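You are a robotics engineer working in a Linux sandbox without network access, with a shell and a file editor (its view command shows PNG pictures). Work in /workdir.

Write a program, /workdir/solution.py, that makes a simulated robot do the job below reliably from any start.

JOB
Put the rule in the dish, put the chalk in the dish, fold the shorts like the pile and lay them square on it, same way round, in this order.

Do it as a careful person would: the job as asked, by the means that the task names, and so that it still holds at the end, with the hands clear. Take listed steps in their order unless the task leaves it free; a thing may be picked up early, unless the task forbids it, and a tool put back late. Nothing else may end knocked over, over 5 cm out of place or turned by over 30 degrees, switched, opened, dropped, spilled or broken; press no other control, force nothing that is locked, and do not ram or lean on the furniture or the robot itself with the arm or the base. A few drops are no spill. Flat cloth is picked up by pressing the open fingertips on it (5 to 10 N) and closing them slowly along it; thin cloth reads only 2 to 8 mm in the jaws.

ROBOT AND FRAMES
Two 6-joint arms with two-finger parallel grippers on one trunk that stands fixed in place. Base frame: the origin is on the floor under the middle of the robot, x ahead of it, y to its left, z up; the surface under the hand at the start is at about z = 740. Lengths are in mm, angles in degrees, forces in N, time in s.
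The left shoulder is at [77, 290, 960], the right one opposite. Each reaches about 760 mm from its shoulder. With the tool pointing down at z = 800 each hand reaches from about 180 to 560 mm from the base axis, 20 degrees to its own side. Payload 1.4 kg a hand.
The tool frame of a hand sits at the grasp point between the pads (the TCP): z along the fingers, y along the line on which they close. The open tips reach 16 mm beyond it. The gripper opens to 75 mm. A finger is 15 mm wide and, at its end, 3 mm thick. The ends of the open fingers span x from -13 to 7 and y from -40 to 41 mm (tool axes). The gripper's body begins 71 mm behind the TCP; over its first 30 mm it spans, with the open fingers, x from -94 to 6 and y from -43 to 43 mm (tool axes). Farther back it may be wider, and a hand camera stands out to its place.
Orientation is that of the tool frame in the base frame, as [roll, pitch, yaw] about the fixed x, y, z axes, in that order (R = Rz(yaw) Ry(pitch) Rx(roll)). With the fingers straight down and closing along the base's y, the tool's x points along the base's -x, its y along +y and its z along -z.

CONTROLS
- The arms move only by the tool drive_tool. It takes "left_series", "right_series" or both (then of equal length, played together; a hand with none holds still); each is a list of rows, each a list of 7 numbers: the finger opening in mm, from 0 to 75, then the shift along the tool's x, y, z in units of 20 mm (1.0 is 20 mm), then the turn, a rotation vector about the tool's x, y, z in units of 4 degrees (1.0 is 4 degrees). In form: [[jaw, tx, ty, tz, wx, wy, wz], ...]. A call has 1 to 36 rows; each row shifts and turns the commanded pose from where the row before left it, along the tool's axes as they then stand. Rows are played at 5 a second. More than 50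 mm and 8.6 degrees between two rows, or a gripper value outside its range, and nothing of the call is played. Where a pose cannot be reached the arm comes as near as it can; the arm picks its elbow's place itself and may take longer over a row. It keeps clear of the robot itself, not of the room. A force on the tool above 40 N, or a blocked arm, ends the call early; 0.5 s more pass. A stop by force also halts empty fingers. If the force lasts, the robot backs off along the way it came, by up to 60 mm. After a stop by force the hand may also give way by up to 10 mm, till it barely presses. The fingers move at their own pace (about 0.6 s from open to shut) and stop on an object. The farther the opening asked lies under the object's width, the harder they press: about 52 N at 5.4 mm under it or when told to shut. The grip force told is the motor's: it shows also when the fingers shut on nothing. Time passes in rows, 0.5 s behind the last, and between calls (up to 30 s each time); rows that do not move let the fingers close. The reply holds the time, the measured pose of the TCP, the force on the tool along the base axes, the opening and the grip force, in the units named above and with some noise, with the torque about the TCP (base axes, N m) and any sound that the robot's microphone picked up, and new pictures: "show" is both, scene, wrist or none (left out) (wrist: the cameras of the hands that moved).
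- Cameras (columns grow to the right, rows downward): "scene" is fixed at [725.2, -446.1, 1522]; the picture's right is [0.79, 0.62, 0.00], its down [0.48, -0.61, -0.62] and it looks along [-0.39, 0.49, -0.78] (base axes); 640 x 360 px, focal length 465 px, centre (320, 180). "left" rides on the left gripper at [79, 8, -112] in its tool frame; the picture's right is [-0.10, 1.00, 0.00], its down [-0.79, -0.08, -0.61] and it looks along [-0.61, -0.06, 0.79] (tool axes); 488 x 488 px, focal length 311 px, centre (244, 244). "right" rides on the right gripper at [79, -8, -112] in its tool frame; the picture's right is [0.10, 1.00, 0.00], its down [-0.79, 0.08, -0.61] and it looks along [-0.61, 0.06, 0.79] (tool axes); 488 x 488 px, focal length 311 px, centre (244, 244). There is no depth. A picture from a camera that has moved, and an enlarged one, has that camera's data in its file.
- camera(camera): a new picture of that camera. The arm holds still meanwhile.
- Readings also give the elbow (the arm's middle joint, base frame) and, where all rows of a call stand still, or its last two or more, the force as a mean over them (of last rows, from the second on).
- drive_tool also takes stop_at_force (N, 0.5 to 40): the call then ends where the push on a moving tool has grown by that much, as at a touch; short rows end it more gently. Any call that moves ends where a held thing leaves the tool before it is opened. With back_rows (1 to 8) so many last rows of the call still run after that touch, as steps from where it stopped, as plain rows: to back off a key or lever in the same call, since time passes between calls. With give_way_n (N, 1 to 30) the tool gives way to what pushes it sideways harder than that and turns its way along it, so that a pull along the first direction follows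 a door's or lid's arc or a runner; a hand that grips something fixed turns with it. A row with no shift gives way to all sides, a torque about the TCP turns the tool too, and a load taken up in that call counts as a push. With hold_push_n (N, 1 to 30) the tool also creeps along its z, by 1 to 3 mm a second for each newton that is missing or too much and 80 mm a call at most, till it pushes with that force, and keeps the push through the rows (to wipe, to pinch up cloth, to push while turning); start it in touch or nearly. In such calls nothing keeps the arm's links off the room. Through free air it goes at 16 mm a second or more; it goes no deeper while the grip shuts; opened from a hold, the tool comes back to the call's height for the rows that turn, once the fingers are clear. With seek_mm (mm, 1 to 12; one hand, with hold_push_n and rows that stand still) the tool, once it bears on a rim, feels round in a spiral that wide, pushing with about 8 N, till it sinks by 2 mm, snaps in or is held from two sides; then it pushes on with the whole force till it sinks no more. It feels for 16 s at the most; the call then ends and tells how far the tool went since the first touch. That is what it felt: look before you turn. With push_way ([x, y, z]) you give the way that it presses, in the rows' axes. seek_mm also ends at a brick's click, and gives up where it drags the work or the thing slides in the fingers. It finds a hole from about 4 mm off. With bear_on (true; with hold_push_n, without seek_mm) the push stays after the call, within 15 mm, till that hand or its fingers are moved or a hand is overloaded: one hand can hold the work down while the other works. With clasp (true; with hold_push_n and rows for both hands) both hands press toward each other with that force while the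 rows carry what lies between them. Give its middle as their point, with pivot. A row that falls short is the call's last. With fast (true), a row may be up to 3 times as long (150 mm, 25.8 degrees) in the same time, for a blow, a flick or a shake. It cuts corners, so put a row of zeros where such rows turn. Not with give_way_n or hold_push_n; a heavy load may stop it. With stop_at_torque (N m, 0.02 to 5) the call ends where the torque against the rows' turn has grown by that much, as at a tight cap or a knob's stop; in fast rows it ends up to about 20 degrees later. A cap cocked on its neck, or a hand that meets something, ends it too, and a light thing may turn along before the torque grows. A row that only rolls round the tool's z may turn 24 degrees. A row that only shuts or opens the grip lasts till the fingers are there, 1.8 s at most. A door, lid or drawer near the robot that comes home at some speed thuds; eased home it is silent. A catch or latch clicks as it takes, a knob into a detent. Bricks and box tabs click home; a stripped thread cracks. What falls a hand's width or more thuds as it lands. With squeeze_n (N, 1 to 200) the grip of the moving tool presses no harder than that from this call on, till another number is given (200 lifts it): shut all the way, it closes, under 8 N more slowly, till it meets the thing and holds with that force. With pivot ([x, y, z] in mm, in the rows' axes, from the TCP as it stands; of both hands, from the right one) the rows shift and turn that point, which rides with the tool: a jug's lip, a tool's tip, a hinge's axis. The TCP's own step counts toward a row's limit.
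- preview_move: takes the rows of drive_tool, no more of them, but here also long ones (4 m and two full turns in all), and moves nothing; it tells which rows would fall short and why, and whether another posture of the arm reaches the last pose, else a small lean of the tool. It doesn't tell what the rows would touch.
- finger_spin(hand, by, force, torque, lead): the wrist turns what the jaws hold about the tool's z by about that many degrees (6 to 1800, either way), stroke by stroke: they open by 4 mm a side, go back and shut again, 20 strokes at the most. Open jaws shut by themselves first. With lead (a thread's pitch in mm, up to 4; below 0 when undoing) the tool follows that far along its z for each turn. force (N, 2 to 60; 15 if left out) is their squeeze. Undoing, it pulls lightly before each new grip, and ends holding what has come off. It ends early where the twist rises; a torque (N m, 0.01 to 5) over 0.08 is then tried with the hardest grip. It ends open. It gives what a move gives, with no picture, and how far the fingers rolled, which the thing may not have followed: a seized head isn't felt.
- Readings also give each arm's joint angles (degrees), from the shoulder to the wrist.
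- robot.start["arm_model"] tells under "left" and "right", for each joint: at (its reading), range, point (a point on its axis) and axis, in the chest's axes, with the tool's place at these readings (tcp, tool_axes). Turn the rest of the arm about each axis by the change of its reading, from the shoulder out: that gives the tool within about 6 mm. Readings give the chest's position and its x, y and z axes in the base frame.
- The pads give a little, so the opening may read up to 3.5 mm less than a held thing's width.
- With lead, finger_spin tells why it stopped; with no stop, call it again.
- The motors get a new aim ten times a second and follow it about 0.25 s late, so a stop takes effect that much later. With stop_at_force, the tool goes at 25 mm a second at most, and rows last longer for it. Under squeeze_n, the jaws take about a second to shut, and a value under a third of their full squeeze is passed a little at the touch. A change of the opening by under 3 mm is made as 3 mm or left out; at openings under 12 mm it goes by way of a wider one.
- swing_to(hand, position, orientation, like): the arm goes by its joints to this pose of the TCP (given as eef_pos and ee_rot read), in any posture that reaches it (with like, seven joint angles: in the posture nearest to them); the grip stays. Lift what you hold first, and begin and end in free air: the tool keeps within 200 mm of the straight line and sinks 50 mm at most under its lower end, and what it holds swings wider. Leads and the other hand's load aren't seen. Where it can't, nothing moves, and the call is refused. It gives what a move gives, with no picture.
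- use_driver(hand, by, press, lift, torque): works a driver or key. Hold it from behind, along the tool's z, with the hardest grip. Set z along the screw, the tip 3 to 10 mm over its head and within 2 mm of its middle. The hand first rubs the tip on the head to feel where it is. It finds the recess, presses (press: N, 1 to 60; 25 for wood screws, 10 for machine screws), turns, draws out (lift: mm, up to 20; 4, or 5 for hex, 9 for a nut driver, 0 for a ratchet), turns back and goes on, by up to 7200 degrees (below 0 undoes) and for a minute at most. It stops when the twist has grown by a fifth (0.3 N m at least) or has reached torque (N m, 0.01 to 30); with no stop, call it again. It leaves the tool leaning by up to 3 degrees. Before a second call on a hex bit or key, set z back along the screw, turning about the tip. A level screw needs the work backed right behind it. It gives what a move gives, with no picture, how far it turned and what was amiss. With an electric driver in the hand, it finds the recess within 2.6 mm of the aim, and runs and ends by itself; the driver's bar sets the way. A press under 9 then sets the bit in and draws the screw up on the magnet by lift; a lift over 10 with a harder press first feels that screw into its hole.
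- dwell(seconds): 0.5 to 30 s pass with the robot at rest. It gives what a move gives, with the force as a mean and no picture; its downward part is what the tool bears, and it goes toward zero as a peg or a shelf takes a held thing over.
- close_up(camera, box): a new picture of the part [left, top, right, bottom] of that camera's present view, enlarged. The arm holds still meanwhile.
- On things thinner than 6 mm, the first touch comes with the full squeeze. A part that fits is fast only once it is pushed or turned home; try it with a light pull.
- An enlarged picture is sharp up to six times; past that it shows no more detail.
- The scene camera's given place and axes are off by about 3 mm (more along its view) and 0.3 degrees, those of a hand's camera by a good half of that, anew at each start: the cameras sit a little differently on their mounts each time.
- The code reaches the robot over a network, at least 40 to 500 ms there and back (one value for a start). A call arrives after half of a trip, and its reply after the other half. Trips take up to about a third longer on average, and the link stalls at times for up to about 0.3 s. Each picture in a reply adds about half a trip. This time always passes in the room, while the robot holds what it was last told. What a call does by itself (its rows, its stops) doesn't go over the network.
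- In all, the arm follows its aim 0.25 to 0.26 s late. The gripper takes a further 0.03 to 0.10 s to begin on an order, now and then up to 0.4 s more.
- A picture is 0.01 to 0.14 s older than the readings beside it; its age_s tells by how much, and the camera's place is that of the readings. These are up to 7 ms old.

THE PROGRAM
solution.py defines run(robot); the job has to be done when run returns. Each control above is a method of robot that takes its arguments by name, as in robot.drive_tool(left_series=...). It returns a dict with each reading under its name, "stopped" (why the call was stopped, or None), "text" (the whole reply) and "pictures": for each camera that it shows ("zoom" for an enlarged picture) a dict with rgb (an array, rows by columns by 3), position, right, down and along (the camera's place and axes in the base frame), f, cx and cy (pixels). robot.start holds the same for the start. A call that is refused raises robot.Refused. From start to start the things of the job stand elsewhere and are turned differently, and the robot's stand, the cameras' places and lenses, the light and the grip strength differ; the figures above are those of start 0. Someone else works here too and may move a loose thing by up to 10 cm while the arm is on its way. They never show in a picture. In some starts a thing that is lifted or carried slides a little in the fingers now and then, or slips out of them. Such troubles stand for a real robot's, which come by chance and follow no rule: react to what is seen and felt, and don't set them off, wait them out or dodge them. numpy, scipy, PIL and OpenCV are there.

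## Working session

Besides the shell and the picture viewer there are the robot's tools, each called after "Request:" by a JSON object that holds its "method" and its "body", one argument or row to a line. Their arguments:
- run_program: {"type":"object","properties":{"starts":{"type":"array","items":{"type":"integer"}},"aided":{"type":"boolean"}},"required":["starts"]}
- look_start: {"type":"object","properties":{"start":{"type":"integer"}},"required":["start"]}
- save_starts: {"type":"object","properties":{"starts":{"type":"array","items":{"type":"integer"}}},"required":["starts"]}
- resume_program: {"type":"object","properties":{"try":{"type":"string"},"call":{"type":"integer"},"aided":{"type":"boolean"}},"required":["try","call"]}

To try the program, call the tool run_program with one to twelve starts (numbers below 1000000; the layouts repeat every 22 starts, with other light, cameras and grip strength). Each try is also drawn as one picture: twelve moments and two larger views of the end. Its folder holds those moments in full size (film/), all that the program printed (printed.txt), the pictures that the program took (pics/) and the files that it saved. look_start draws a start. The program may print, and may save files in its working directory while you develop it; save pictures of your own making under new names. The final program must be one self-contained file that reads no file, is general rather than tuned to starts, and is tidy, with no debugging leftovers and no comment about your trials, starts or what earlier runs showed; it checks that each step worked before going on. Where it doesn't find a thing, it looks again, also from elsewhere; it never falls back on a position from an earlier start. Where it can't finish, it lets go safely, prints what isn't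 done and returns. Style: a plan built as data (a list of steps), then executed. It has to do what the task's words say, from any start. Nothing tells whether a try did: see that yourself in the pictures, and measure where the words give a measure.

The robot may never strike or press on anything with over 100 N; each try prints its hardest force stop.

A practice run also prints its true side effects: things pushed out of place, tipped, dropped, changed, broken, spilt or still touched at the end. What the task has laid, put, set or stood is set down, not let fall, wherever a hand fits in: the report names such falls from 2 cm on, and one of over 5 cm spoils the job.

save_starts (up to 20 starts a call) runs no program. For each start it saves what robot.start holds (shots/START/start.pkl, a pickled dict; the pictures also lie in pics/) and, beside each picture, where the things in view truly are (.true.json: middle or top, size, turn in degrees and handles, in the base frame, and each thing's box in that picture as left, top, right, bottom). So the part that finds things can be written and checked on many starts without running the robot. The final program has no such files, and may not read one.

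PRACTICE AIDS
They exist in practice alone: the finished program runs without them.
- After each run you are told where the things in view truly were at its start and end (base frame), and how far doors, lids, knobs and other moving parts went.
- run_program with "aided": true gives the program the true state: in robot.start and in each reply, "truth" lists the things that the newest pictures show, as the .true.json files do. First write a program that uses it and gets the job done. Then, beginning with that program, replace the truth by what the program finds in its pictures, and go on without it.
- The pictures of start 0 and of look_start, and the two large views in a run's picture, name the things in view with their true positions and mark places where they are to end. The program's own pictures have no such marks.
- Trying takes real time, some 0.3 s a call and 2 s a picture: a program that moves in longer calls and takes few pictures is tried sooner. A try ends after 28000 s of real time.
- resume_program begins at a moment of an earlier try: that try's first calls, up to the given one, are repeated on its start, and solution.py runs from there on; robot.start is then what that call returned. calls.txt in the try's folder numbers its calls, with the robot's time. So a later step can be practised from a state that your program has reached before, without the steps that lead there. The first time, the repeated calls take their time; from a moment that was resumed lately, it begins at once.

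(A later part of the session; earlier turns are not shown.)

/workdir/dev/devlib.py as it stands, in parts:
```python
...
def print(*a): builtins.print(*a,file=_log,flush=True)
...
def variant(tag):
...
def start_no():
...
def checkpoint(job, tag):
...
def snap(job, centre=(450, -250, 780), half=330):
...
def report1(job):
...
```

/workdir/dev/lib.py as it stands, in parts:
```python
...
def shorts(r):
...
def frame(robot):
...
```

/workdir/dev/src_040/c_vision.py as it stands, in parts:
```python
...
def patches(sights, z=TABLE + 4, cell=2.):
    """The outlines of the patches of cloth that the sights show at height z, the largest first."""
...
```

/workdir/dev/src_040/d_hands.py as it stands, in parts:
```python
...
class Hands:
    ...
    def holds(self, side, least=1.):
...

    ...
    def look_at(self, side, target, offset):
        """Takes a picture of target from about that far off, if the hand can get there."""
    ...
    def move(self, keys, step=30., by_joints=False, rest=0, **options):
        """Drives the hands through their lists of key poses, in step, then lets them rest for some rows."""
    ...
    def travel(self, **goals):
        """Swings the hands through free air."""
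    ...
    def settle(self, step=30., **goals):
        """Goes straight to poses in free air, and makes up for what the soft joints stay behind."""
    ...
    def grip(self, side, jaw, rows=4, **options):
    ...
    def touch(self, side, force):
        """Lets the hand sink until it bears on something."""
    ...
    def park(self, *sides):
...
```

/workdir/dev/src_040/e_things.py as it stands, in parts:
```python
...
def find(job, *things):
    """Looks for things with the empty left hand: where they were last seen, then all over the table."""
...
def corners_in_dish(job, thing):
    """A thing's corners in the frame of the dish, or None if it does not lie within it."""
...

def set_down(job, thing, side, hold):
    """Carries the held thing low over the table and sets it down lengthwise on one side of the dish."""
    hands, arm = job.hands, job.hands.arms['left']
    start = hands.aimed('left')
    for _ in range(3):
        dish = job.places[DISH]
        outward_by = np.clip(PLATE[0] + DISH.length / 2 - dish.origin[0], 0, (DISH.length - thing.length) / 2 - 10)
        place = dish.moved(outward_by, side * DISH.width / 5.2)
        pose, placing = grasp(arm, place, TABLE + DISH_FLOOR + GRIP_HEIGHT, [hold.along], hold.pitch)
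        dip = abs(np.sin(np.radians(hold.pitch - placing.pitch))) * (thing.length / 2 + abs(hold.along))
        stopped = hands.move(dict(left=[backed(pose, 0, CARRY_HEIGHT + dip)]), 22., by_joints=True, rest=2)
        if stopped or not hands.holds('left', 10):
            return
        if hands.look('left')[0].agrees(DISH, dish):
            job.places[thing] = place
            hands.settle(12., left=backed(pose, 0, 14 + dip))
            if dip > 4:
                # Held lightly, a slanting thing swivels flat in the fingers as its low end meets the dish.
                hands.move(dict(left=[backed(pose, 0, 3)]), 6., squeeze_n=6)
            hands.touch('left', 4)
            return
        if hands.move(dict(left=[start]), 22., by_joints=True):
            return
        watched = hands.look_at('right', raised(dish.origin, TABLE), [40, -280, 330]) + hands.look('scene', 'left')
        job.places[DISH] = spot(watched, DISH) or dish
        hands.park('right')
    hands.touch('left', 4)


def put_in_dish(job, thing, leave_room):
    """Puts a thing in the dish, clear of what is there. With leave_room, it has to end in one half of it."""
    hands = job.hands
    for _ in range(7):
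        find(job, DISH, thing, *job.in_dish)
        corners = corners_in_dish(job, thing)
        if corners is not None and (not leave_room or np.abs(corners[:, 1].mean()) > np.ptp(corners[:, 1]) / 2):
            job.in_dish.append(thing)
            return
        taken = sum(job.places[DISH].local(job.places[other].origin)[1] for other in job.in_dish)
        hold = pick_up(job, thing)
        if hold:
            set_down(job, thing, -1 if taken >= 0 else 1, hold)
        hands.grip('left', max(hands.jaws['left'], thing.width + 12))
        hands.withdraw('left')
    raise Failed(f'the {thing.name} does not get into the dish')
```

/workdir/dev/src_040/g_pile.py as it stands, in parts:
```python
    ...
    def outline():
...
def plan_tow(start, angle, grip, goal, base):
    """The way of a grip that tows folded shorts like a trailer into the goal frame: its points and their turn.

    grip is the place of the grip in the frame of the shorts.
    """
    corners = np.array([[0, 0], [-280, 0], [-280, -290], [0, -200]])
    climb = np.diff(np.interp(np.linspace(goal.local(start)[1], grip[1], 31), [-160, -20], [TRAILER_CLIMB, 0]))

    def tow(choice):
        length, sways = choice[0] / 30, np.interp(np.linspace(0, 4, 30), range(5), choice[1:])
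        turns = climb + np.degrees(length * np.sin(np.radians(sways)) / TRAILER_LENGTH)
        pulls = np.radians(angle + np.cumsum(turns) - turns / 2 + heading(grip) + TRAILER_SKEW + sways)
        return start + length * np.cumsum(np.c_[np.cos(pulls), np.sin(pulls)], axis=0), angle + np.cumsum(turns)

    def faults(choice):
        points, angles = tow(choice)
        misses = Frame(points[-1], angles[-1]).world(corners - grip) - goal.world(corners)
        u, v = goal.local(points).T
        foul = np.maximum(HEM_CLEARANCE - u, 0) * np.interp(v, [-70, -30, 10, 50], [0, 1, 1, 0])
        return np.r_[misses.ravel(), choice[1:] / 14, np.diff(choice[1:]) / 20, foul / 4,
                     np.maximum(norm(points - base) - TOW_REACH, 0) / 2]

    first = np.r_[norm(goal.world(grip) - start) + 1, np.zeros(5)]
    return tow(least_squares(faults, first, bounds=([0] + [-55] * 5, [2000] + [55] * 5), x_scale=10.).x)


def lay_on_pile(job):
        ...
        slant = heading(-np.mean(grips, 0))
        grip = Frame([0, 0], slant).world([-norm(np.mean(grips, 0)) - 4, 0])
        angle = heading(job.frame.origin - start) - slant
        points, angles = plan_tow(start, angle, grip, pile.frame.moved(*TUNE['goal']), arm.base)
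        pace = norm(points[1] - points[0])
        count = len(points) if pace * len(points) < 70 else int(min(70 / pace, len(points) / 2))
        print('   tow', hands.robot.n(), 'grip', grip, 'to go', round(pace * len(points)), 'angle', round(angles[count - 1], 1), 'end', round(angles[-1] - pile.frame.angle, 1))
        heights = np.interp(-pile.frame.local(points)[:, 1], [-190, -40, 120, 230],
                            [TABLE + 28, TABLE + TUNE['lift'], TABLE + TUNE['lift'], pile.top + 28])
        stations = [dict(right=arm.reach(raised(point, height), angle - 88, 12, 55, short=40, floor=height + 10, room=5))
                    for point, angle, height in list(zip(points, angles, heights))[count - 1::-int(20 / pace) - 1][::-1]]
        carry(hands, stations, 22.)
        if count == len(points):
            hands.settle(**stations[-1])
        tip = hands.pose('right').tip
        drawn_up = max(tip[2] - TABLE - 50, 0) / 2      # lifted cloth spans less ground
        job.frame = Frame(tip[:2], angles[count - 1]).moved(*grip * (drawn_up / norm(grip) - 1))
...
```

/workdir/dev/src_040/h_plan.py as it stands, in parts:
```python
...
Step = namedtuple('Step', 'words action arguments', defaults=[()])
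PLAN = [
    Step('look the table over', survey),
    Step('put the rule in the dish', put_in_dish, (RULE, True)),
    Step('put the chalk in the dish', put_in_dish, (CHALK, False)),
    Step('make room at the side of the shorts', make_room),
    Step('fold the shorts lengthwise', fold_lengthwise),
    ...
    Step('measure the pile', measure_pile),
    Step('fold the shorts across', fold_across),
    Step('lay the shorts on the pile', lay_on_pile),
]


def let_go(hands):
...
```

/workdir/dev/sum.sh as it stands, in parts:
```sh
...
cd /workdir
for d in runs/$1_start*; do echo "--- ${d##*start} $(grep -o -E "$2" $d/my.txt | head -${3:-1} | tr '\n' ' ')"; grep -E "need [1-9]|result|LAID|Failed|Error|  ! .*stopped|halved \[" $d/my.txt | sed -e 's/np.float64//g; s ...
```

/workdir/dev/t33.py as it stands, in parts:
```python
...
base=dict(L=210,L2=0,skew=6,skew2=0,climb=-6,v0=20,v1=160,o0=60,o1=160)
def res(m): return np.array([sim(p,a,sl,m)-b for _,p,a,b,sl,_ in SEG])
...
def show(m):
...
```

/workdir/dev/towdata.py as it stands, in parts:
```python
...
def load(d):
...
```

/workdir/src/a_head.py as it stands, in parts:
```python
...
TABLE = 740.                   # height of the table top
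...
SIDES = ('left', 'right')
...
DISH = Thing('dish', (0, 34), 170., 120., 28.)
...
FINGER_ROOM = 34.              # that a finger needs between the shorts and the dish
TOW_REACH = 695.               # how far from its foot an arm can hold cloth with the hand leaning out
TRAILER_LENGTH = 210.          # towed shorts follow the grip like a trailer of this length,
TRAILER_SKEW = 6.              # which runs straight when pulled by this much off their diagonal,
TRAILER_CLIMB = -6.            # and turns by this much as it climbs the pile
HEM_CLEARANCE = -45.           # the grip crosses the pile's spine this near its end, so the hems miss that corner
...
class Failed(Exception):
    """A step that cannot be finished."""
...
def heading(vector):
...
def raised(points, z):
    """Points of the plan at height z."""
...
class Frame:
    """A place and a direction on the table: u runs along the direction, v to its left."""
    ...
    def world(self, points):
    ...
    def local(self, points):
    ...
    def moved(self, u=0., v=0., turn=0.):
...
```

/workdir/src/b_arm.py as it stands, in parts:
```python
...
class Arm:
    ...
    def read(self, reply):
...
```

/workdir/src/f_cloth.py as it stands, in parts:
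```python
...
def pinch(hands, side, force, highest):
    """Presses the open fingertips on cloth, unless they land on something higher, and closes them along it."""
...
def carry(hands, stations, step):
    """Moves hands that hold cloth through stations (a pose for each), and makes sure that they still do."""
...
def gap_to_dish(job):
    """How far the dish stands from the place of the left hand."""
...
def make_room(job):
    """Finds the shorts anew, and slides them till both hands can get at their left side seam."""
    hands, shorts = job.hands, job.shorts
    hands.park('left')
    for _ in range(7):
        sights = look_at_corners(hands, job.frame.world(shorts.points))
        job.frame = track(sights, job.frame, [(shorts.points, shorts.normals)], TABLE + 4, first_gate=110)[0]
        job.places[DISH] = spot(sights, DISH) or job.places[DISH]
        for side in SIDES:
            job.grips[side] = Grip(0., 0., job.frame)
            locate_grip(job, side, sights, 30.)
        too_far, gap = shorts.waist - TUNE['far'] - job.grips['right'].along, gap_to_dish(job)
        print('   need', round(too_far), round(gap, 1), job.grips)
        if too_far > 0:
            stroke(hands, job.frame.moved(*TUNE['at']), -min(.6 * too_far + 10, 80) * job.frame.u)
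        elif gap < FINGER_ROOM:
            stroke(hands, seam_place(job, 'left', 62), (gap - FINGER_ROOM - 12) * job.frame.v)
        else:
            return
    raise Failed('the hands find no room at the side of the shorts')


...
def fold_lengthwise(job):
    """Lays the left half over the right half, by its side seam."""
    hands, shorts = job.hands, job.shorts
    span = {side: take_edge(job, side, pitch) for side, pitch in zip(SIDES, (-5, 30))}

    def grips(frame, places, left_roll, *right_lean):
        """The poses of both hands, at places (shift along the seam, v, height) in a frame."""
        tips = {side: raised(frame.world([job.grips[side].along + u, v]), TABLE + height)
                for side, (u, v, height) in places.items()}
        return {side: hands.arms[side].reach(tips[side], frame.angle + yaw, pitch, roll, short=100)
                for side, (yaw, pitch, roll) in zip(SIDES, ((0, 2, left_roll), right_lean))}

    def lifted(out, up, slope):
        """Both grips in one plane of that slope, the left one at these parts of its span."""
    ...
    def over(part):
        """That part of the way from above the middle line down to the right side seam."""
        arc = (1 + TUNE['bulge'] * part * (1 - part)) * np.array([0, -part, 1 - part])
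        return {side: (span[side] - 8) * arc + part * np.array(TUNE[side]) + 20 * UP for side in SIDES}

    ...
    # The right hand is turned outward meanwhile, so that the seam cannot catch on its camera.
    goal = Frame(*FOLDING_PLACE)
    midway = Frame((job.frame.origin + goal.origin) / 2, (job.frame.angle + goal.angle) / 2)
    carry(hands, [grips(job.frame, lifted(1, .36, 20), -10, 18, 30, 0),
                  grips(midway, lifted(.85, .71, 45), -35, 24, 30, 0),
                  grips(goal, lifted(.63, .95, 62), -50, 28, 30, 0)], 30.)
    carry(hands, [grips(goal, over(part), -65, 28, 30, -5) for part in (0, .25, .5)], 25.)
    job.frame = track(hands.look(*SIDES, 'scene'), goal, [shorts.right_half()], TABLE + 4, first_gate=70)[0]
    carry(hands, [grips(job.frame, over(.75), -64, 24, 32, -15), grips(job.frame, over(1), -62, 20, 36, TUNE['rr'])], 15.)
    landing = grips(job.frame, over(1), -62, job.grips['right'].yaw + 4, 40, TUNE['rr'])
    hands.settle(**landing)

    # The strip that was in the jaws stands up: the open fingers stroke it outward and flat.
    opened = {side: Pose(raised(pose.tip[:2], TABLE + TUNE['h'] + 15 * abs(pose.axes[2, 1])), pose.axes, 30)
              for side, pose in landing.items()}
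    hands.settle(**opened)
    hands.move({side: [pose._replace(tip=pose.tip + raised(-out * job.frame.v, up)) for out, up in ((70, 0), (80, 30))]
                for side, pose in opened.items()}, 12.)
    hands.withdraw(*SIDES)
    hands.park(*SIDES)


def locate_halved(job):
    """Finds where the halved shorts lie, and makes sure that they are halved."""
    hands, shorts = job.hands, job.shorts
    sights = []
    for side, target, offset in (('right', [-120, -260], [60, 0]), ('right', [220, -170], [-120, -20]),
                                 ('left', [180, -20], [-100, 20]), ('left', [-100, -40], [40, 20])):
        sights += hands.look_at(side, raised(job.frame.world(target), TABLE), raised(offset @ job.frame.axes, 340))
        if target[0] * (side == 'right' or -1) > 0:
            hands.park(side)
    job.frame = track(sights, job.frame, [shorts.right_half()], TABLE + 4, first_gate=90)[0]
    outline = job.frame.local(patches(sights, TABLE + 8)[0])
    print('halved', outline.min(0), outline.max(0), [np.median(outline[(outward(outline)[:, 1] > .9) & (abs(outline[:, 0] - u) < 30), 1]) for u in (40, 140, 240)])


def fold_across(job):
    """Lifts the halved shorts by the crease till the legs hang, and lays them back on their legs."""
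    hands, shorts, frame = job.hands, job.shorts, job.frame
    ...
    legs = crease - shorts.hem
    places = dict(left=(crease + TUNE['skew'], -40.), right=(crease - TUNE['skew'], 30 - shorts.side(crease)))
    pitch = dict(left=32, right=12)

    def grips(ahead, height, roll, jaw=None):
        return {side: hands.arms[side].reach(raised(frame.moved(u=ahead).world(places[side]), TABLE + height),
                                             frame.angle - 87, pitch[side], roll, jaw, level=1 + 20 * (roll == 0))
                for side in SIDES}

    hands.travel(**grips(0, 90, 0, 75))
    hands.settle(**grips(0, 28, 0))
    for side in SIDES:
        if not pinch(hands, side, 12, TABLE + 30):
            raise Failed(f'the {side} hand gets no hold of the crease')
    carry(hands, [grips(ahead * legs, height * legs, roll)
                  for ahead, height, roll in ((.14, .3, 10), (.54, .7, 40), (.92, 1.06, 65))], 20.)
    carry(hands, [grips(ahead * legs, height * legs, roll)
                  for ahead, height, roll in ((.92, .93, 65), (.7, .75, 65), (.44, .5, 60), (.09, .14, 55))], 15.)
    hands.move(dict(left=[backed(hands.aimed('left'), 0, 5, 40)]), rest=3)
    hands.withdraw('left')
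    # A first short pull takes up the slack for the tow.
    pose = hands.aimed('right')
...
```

View /workdir/view/s.png

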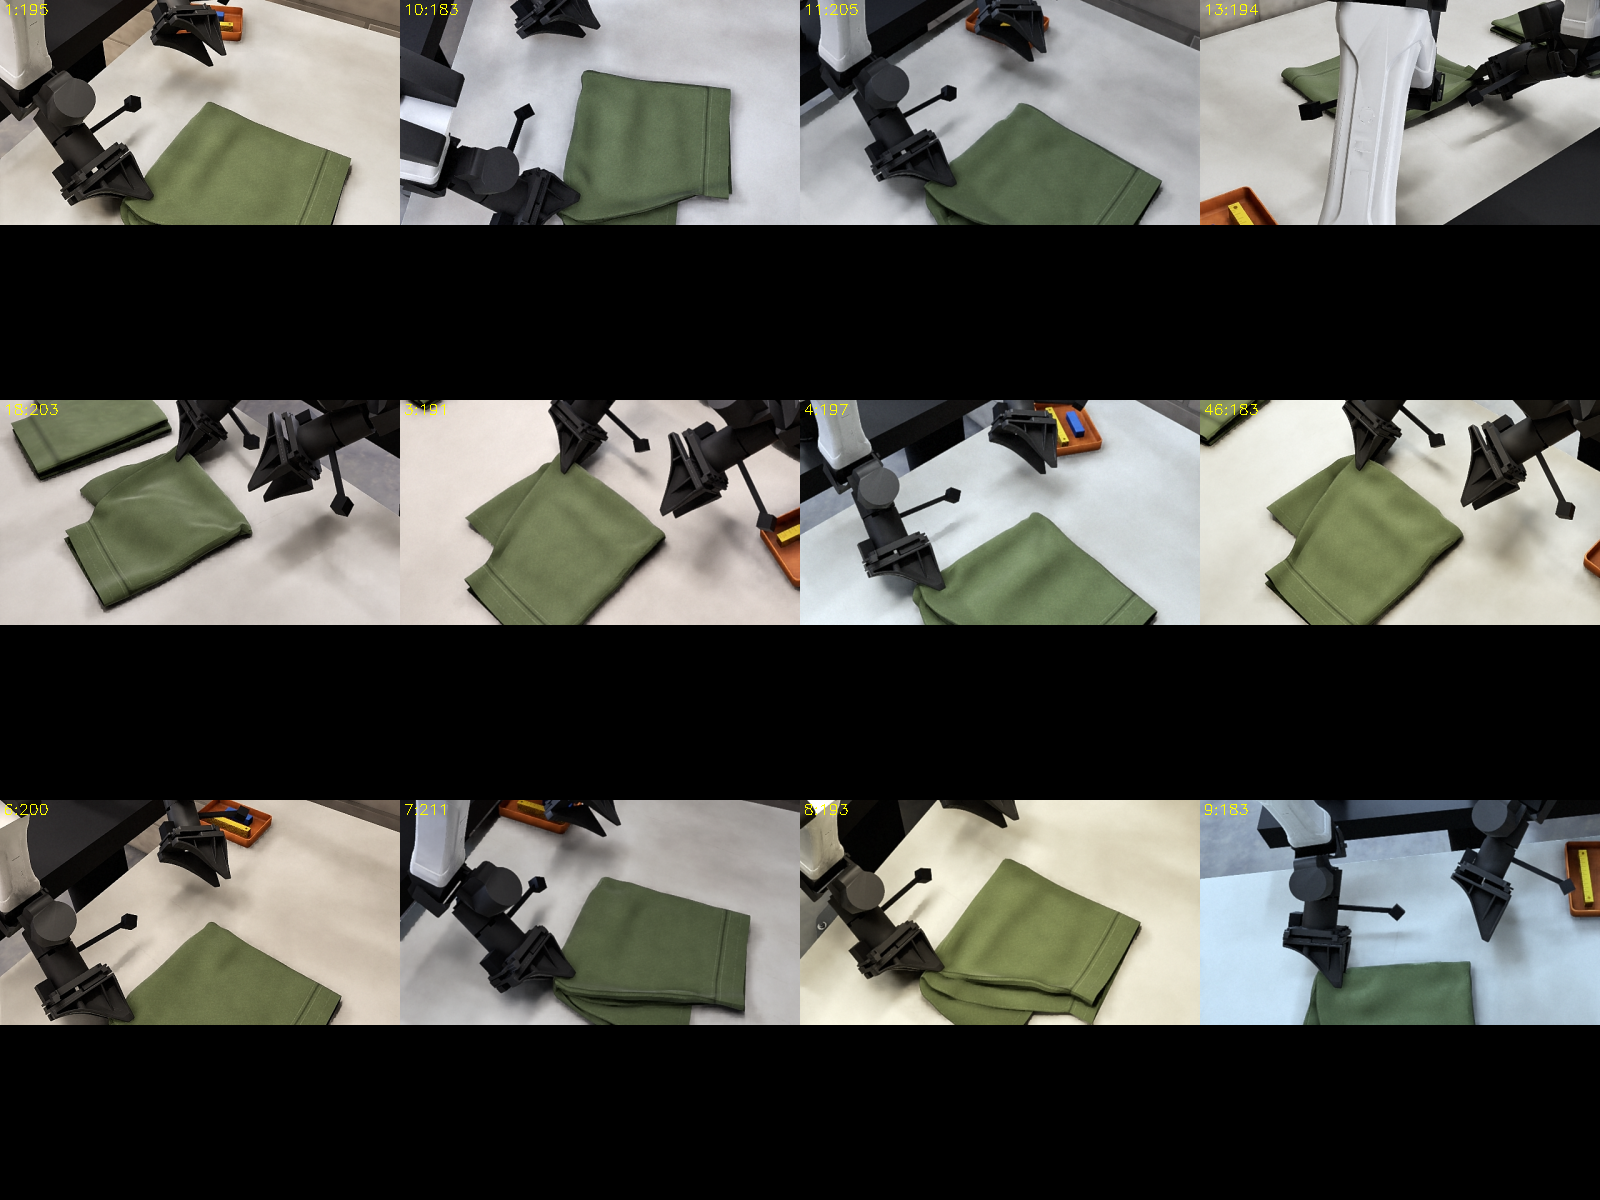

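```bash
cd /workdir; cat > dev/t35.py <<'EOF'
exec(open('/workdir/dev/off.py').read())
import re
R=[]
for d in sorted(sum([glob.glob('/workdir/runs/%s_start*'%a) for a in sys.argv[1:]],[])):
    txt=open(d+'/my.txt').read(); m=re.search(r'measure_pile F\((\S+) (\S+) (\S+)\).*\n== checkpoint measure_pile call (\d+)',txt); e=re.search(r'checkpoint fold_across call (\d+)',txt)
    if not e or d.endswith('040_start18'): continue
    f=Frame((float(m[1]),float(m[2])),float(m[3])); L=pickle.load(open(d+'/log.pkl','rb')); a,b=int(m[4]),int(e[1])
    T=[t for c in L[:a] for t in c[2].get('truth',[]) if t['name']=='work shorts'][-1]; U=[t for c in L[:b+1] for t in c[2].get('truth',[]) if t['name']=='work shorts'][-1]
    P=lambda T:f.local(np.array(T['own_corners']+[T['neck']]))
    out={}
    for s in SIDES:
        rows=[(kw,r) for n,kw,r in L[a+1:b] if s+'_series' in kw]; k=[i for i,(kw,r) in enumerate(rows) if kw[s+'_series'][0][0]==0][0]; j=[i for i,(kw,r) in enumerate(rows) if 'hold_push_n' in kw][0]
        out[s]=np.array([f.local(rows[i][1]['true_tips'][s][0]) for i in (j-1,k-1,k)])
    p,q=P(T),P(U); g=Frame(q[4],heading(q[4]-q[2])-heading(p[4]-p[2])); h=g.local(q[1])-(p[1]-p[4])
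    hl=g.local(q[0])-(p[0]-p[4])
    print(d.split('/')[-1][:3],d.split('start')[-1],'L',out['left'].round().astype(int).tolist(),'R',out['right'].round().astype(int).tolist(),'hem moved',h.round(),hl.round(),'frame err',(p[1]-[-186,-316]).round(),(p[2]-[289,-197]).round())
    R.append([h[1],h[0],out['left'][1,0]-out['right'][1,0],out['left'][2,0]-out['right'][2,0],p[4,1],(p[0]-p[1])[1],out['left'][2,1]])
R=np.array(R); print(R.mean(0),R.std(0)); print(np.corrcoef(R.T)[:2].round(2).tolist())
EOF
python3 dev/t35.py 040 041
```

```text
040 0 L [[13, -41], [12, -46], [18, -56]] R [[11, -255], [10, -256], [13, -254]] hem moved [388.   2.] [369.  -2.] frame err [-1. -0.] [3. 2.]
040 12 L [[16, -39], [19, -45], [32, -57]] R [[13, -253], [14, -254], [19, -251]] hem moved [399.  26.] [350.  27.] frame err [3. 4.] [ 5. 12.]
040 13 L [[14, -40], [15, -45], [23, -56]] R [[10, -253], [10, -253], [10, -253]] hem moved [389.   3.] [299. -28.] frame err [ 4. -1.] [7. 1.]
040 15 L [[11, -39], [13, -46], [24, -56]] R [[9, -253], [8, -254], [13, -253]] hem moved [376.   2.] [345.  -1.] frame err [-4.  3.] [1. 2.]
040 19 L [[16, -39], [18, -45], [31, -55]] R [[13, -254], [12, -255], [18, -252]] hem moved [397.  17.] [341.   2.] frame err [-8. 10.] [-2.  5.]
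040 21 L [[12, -40], [14, -47], [24, -57]] R [[11, -255], [7, -257], [15, -255]] hem moved [374.  -1.] [319.  -2.] frame err [-2. -0.] [ 2. -7.]
040 46 L [[13, -40], [19, -46], [32, -56]] R [[12, -255], [12, -256], [16, -255]] hem moved [383.  26.] [329.  26.] frame err [1. 1.] [4. 5.]
040 5 L [[15, -38], [18, -44], [25, -55]] R [[12, -253], [10, -253], [13, -253]] hem moved [386.   3.] [377.  -2.] frame err [-7.  3.] [-5.  8.]
040 6 L [[13, -37], [16, -44], [27, -54]] R [[9, -253], [6, -254], [11, -252]] hem moved [372.   5.] [328.  21.] frame err [-6. -1.] [-2. -3.]
040 8 L [[14, -40], [17, -46], [26, -58]] R [[12, -254], [11, -253], [18, -252]] hem moved [388.  10.] [330.  -5.] frame err [ 2. -1.] [5. 3.]
040 9 L [[11, -40], [13, -45], [27, -55]] R [[9, -254], [11, -254], [18, -251]] hem moved [399.  20.] [353.  -2.] frame err [ 0. -3.] [4. 1.]
041 1 L [[12, -41], [14, -47], [23, -59]] R [[10, -254], [9, -254], [15, -253]] hem moved [378.  -1.] [329.  -4.] frame err [ 1. -2.] [5. 0.]
041 10 L [[13, -38], [16, -46], [24, -58]] R [[11, -253], [10, -253], [14, -252]] hem moved [380.   9.] [355.   5.] frame err [-2. -1.] [1. 4.]
041 11 L [[12, -38], [18, -46], [31, -57]] R [[10, -254], [11, -255], [16, -253]] hem moved [388.  16.] [348.  12.] frame err [3. 2.] [ 9. -4.]
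041 13 L [[11, -39], [15, -46], [24, -58]] R [[8, -255], [9, -255], [14, -255]] hem moved [373.  -2.] [329.  -1.] frame err [3. 0.] [5. 1.]
041 18 L [[16, -38], [20, -45], [33, -55]] R [[12, -253], [13, -254], [23, -251]] hem moved [413.  10.] [364.   7.] frame err [ 2. -4.] [ 5. -4.]
041 3 L [[16, -39], [18, -46], [27, -56]] R [[14, -253], [13, -255], [20, -254]] hem moved [403.   9.] [368.  -5.] frame err [1. 4.] [6. 4.]
041 4 L [[9, -39], [14, -47], [29, -58]] R [[8, -254], [7, -255], [14, -254]] hem moved [370.  16.] [341.  26.] frame err [-1. -0.] [ 4. -1.]
041 46 L [[17, -41], [16, -44], [24, -57]] R [[13, -253], [12, -254], [17, -253]] hem moved [387.   6.] [349.   1.] frame err [1. 1.] [5. 2.]
041 6 L [[15, -39], [17, -46], [23, -57]] R [[11, -254], [11, -255], [14, -254]] hem moved [380.   1.] [341.  -7.] frame err [-6. -1.] [-2. -5.]
041 7 L [[14, -39], [19, -47], [32, -59]] R [[13, -255], [13, -255], [18, -254]] hem moved [393.  23.] [357.  16.] frame err [-2. -3.] [ 3. -4.]
041 8 L [[13, -39], [16, -45], [23, -56]] R [[9, -254], [8, -253], [15, -253]] hem moved [380.   3.] [362.   3.] frame err [0. 0.] [1. 0.]
041 9 L [[9, -40], [11, -45], [22, -56]] R [[7, -255], [9, -254], [15, -253]] hem moved [391.  19.] [326.  22.] frame err [ 3. -1.] [6. 4.]
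[  9.7 386.4   5.8  10.5  -5.2  10.  -56.5] [ 8.7 10.6  2.   3.2  7.5 14.6  1.2]
[[1.0, 0.46, -0.14, 0.46, -0.06, -0.25, 0.03], [0.46, 1.0, -0.33, -0.18, 0.13, -0.05, 0.27]]
```

```bash
cd /workdir; python3 - <<'EOF'
exec(open('/workdir/dev/off.py').read())
import re
seen={}
for d in sorted(glob.glob('runs/0[234]*_start*')):
    try: L=pickle.load(open(d+'/log.pkl','rb'))
    except Exception: continue
    s=int(d.split('start')[-1].split('_')[0])%22
    if s in seen: continue
    P=[t for c in L for t in c[2].get('truth',[]) if t['name']=='folded shorts' and t['centre'][2]>756]
    if P:
        f=Frame(P[0]['centre'][:2],P[0]['yaw']+90).moved(139,158.5); g=Frame((445,-20),-3)
        seen[s]=(f.origin.round(),f.angle,g.local(f.origin).round(),f.local(g.world([-8,-275])).round())
    if len(seen)==22: break
for s in sorted(seen): print(s,*seen[s])
EOF
cat > dev/t36.py <<'EOF'
src=open('/workdir/dev/t33.py').read().split("show(base)")[0]; exec(src)
base.update(v0=65,v1=165)
keys=['L','skew','climb']
x=least_squares(lambda x:res({**base,**dict(zip(keys,x))})*(1+1.5*last),[base[k] for k in keys],x_scale=[30,2,2]).x
show({**base,**dict(zip(keys,x))}); show({**base,'L':240,'skew':8.5,'climb':-7.5})
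EOF
python3 dev/t36.py
```

```text
0 [ 519. -612.] 4.0 [ 104. -588.] [-74. 324.]
1 [ 604. -598.] -4.0 [ 189. -568.] [-202.  290.]
2 [ 593. -579.] 7.0 [ 177. -550.] [-134.  303.]
3 [ 536. -639.] 6.0 [ 123. -613.] [-76. 355.]
4 [ 581. -642.] -5.0 [ 169. -614.] [-188.  333.]
5 [ 611. -636.] 8.0 [ 198. -606.] [-139.  364.]
6 [ 598. -584.] -5.0 [ 183. -555.] [-200.  274.]
7 [ 588. -657.] 3.0 [ 176. -629.] [-146.  371.]
8 [ 592. -588.] 1.0 [ 177. -560.] [-164.  297.]
9 [ 619. -568.] 6.0 [ 202. -538.] [-166.  293.]
10 [ 638. -603.] 8.0 [ 223. -572.] [-170.  335.]
11 [ 502. -644.] 7.0 [  89. -620.] [-36. 357.]
12 [ 606. -710.] -18.0 [ 197. -681.] [-303.  339.]
13 [ 614. -573.] -1.0 [ 197. -543.] [-196.  275.]
15 [ 566. -635.] 1.0 [ 153. -608.] [-138.  343.]
16 [ 611. -629.] -6.0 [ 197. -599.] [-222.  313.]
18 [ 646. -457.] -7.0 [ 224. -425.] [-242.  134.]
19 [ 525. -640.] 2.0 [ 113. -615.] [-91. 349.]
20 [ 542. -634.] 2.0 [ 129. -608.] [-108.  344.]
21 [ 585. -617.] 5.0 [ 171. -589.] [-133.  336.]
{'L': 235.4, 'L2': 0.0, 'skew': 7.9, 'skew2': 0.0, 'climb': -8.4, 'v0': 65.0, 'v1': 165.0, 'o0': 60.0, 'o1': 160.0}
   last 0.06+-1.50 -0.16+-0.85 | -0.41+-1.34 | 0.07+-1.68 | -0.16+-1.38 | 0.47+-0.91
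{'L': 240.0, 'L2': 0.0, 'skew': 8.5, 'skew2': 0.0, 'climb': -7.5, 'v0': 65.0, 'v1': 165.0, 'o0': 60.0, 'o1': 160.0}
   last -0.00+-1.47 -0.44+-0.86 | -0.60+-1.36 | 0.11+-1.70 | 0.21+-1.37 | 0.72+-0.89
```

```bash
cd /workdir; cp -r src dev/src_041; python3 - <<'EOF'
p='src/a_head.py'; s=open(p).read()
s=s.replace("TRAILER_LENGTH = 210. ","TRAILER_LENGTH = 238. ").replace("TRAILER_SKEW = 6. ","TRAILER_SKEW = 8. ").replace("TRAILER_CLIMB = -6. ","TRAILER_CLIMB = -8. ")
s=s.replace("TOW_REACH = 695.","TOW_ROOM = 500.                # that a tow needs between the spine of the shorts and that of the pile\nTOW_REACH = 695.")
open(p,'w').write(s)

p='src/e_things.py'; s=open(p).read()
s=s.replace('''"""Carries the held thing low over the table and sets it down lengthwise on one side of the dish."""''','''"""Carries the held thing low over the table and lowers it lengthwise into one side of the dish."""''')
s=s.replace("def set_down(","def lower_into_dish(").replace("set_down(job, thing, -1","lower_into_dish(job, thing, -1")
s=s.replace("""            hands.touch('left', 4)
            return
        if hands.move(dict(left=[start])""","""            return
        if hands.move(dict(left=[start])""")
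s=s.replace("""        hands.park('right')
    hands.touch('left', 4)
""","""        hands.park('right')
""")
s=s.replace("""        hands.grip('left', max(hands.jaws['left'], thing.width + 12))
""","""        if hands.holds('left', 10):
            hands.touch('left', 4)
        hands.grip('left', max(hands.jaws['left'], thing.width + 12))
""")
s=s.rstrip('\n')+'''


def check_dish(job):
    """Makes sure that what was put in the dish still lies there."""
    find(job, DISH, *job.in_dish)
    job.hands.park('left')
    for thing in job.in_dish:
        if corners_in_dish(job, thing) is None:
            raise Failed(f'the {thing.name} is no longer in the dish')


'''
open(p,'w').write(s)

p='src/f_cloth.py'; s=open(p).read()
s=s.replace("""        too_far, gap = shorts.waist - TUNE['far'] - job.grips['right'].along, gap_to_dish(job)
        print('   need', round(too_far), round(gap, 1), job.grips)
""","""        too_far, gap = shorts.waist - 112 - job.grips['right'].along, gap_to_dish(job)
""").replace("moved(*TUNE['at'])","moved(-30, 75)")
s=s.replace("TUNE['bulge']",".4").replace("np.array(TUNE[side])","np.array(slack[side])").replace("TUNE['rr']","-25").replace("TUNE['h']","26")
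s=s.replace("""zip(SIDES, (-5, 30))}
""","""zip(SIDES, (-5, 30))}
    slack = dict(left=(-8, -1, 0), right=(12, -8, 0))
""")
old=s[s.index("    outline = job.frame.local(patches(sights, TABLE + 8)[0])"):s.index("def fold_across")]
new='''    outline = next((job.frame.local(patch) for patch in patches(sights, TABLE + 8)
                    if job.frame.local(patch.mean(0))[1] > -shorts.width), np.zeros((1, 2)))
    box = np.array([outline.min(0), outline.max(0)])
    if np.abs(box - [[shorts.hem, -shorts.width], [shorts.waist, 0]]).max() > 50:
        raise Failed('the shorts do not lie folded in half')


def make_way(job):
    """Slides the halved shorts away from the pile, if they lie too near it to be towed onto it."""
    lack = TOW_ROOM + job.frame.local(job.pile.frame.origin)[1]
    if lack > 0:
        stroke(job.hands, job.frame.moved(120, -60), (lack + 50) * job.frame.v)
        job.hands.park('left')
        job.frame = job.frame.moved(0, .75 * (lack + 50), (lack + 50) / 10)
        locate_halved(job)


'''
s=s.replace(old,new)
old=s[s.index("    hands.travel(**grips(0, 90, 0, 75))"):s.index("    carry(hands, [grips(ahead * legs")]
new='''    hands.travel(**grips(0, 90, 0, 75))
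    hands.settle(**grips(0, 28, 0))
    for side in SIDES:
        for _ in range(3):
            if pinch(hands, side, 12, TABLE + 30):
                break
            hands.grip(side, 75)
            hands.settle(**{side: grips(0, 28, 0)[side]})
        else:
            raise Failed(f'the {side} hand gets no hold of the crease')
'''
s=s.replace(old,new)
s=s.replace("left=(crease + TUNE['skew'], -40.)","left=(crease + TUNE['skew'], TUNE['lv'])")
s=s.replace("pitch[side], roll, jaw, level=1 + 20 * (roll == 0))","pitch[side], roll + (roll == 0 and side == 'left') * TUNE['lr'], jaw, level=1 + 20 * (roll == 0))")
s=s.rstrip('\n')+'\n\n\n'
open(p,'w').write(s)

p='src/g_pile.py'; s=open(p).read()
s=s.replace("[-160, -20], [TRAILER_CLIMB, 0]","[-165, -65], [TRAILER_CLIMB, 0]").replace("TUNE['lift']","95")
s=s.rstrip('\n')+'''
    if np.abs(pile.frame.local(job.frame.origin)).max() > 35 or abs(job.frame.angle - pile.frame.angle) > 10:
        raise Failed('the shorts do not lie square on the pile')


'''
open(p,'w').write(s)

p='src/h_plan.py'; s=open(p).read()
s=s.replace("""    Step('fold the shorts across'""","""    Step('make way for the tow', make_way),
    Step('fold the shorts across'""")
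s=s.replace("""lay_on_pile),
""","""lay_on_pile),
    Step('check how they lie', locate_on_pile),
    Step('check the dish', check_dish),
""")
open(p,'w').write(s)
EOF
cat > dev/e23.py <<'EOF'
TUNE = dict(skew=0, crease=6, goal=(0, -9, -2), lv=-40, lr=0)
def pile_truth(job):
    p = job.hands.robot.truth['pile1']; return Frame(p['centre'][:2], p['yaw'] + 90).moved(139, 158.5)
def ints(a): return np.round(a).astype(int).tolist()
def report2(job):
    t = job.hands.robot.truth['work shorts']; P = np.array(t['own_corners'] + [t['neck']]); f = Frame(P[4, :2], heading(P[4] - P[2]) - 90)
    print('S2 result', f, 'corners', ints(f.local(np.array(t['corners']))), 'own', ints(f.local(P[:4])), 'top', t['top_z'])
def report4(job, tag):
    t = job.hands.robot.truth['work shorts']; f = pile_truth(job); g = job.pile.frame; P = np.array(t['own_corners'] + [t['neck']])
    print(tag, 'corners', ints(f.local(np.array(t['corners']))), 'own', ints(f.local(P)), 'z', ints(P[:, 2]), 'top', t['top_z'], '| seen', g.local(job.frame.origin), round(job.frame.angle - g.angle, 1), 'pile est', f.local(g.origin), round(g.angle - f.angle, 1), round(job.pile.length))
_stroke = stroke
def stroke(hands, start, shift):
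    print('   need stroke', start, shift); _stroke(hands, start, shift)
def setup(v):
    if start_no() in (7, 11, 9, 40): TUNE.update(lr=4, skew=1)
    if start_no() in (4, 12, 19, 62): TUNE.update(lv=-55, skew=1)
def body(job):
    setup(variant('a')); print('TUNE', TUNE)
    for k in range(getattr(job, 'done', 0), len(PLAN)):
        step = PLAN[k]; name = step.action.__name__
        try: step.action(job, *step.arguments)
        finally:
            if name == 'locate_on_pile':
                job.hands.look_at('right', raised(job.pile.frame.world([-139, -158]), 780), [-40, 40, 400]); report4(job, 'LAID')
        job.done = k + 1
        if name in ('make_room', 'fold_lengthwise', 'fold_across'): snap(job, (480, -170, 750), 200)
        if name == 'lay_on_pile': snap(job, (*job.pile.frame.world([-130, -150]), 780), 200)
        if name == 'fold_lengthwise': report1(job)
        if name == 'fold_across': report2(job)
        print(name, job.frame, job.pile and job.pile[:3]); checkpoint(job, name)
EOF
sed -i 's/need \[1-9\]/need/' dev/sum.sh; sed -n '/^def fold_across/,$p' src/f_cloth.py; dev/mk.sh dev/e23.py
```

```text
def fold_across(job):
    """Lifts the halved shorts by the crease till the legs hang, and lays them back on their legs."""
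    hands, shorts, frame = job.hands, job.shorts, job.frame
    crease = shorts.waist - job.pile.length + TUNE['crease']
    legs = crease - shorts.hem
    places = dict(left=(crease + TUNE['skew'], TUNE['lv']), right=(crease - TUNE['skew'], 30 - shorts.side(crease)))
    pitch = dict(left=32, right=12)

    def grips(ahead, height, roll, jaw=None):
        return {side: hands.arms[side].reach(raised(frame.moved(u=ahead).world(places[side]), TABLE + height),
                                             frame.angle - 87, pitch[side], roll + (roll == 0 and side == 'left') * TUNE['lr'], jaw, level=1 + 20 * (roll == 0))
                for side in SIDES}

    hands.travel(**grips(0, 90, 0, 75))
    hands.settle(**grips(0, 28, 0))
    for side in SIDES:
        for _ in range(3):
            if pinch(hands, side, 12, TABLE + 30):
                break
            hands.grip(side, 75)
            hands.settle(**{side: grips(0, 28, 0)[side]})
        else:
            raise Failed(f'the {side} hand gets no hold of the crease')
    carry(hands, [grips(ahead * legs, height * legs, roll)
                  for ahead, height, roll in ((.14, .3, 10), (.54, .7, 40), (.92, 1.06, 65))], 20.)
    carry(hands, [grips(ahead * legs, height * legs, roll)
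                  for ahead, height, roll in ((.92, .93, 65), (.7, .75, 65), (.44, .5, 60), (.09, .14, 55))], 15.)
    hands.move(dict(left=[backed(hands.aimed('left'), 0, 5, 40)]), rest=3)
    hands.withdraw('left')
    # A first short pull takes up the slack for the tow.
    pose = hands.aimed('right')
    carry(hands, [dict(right=pose._replace(tip=pose.tip + raised([-20, -20] @ frame.axes, 0)))], 15.)
    job.frame = frame.moved(shorts.waist - 25, -20)


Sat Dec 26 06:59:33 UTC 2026
```

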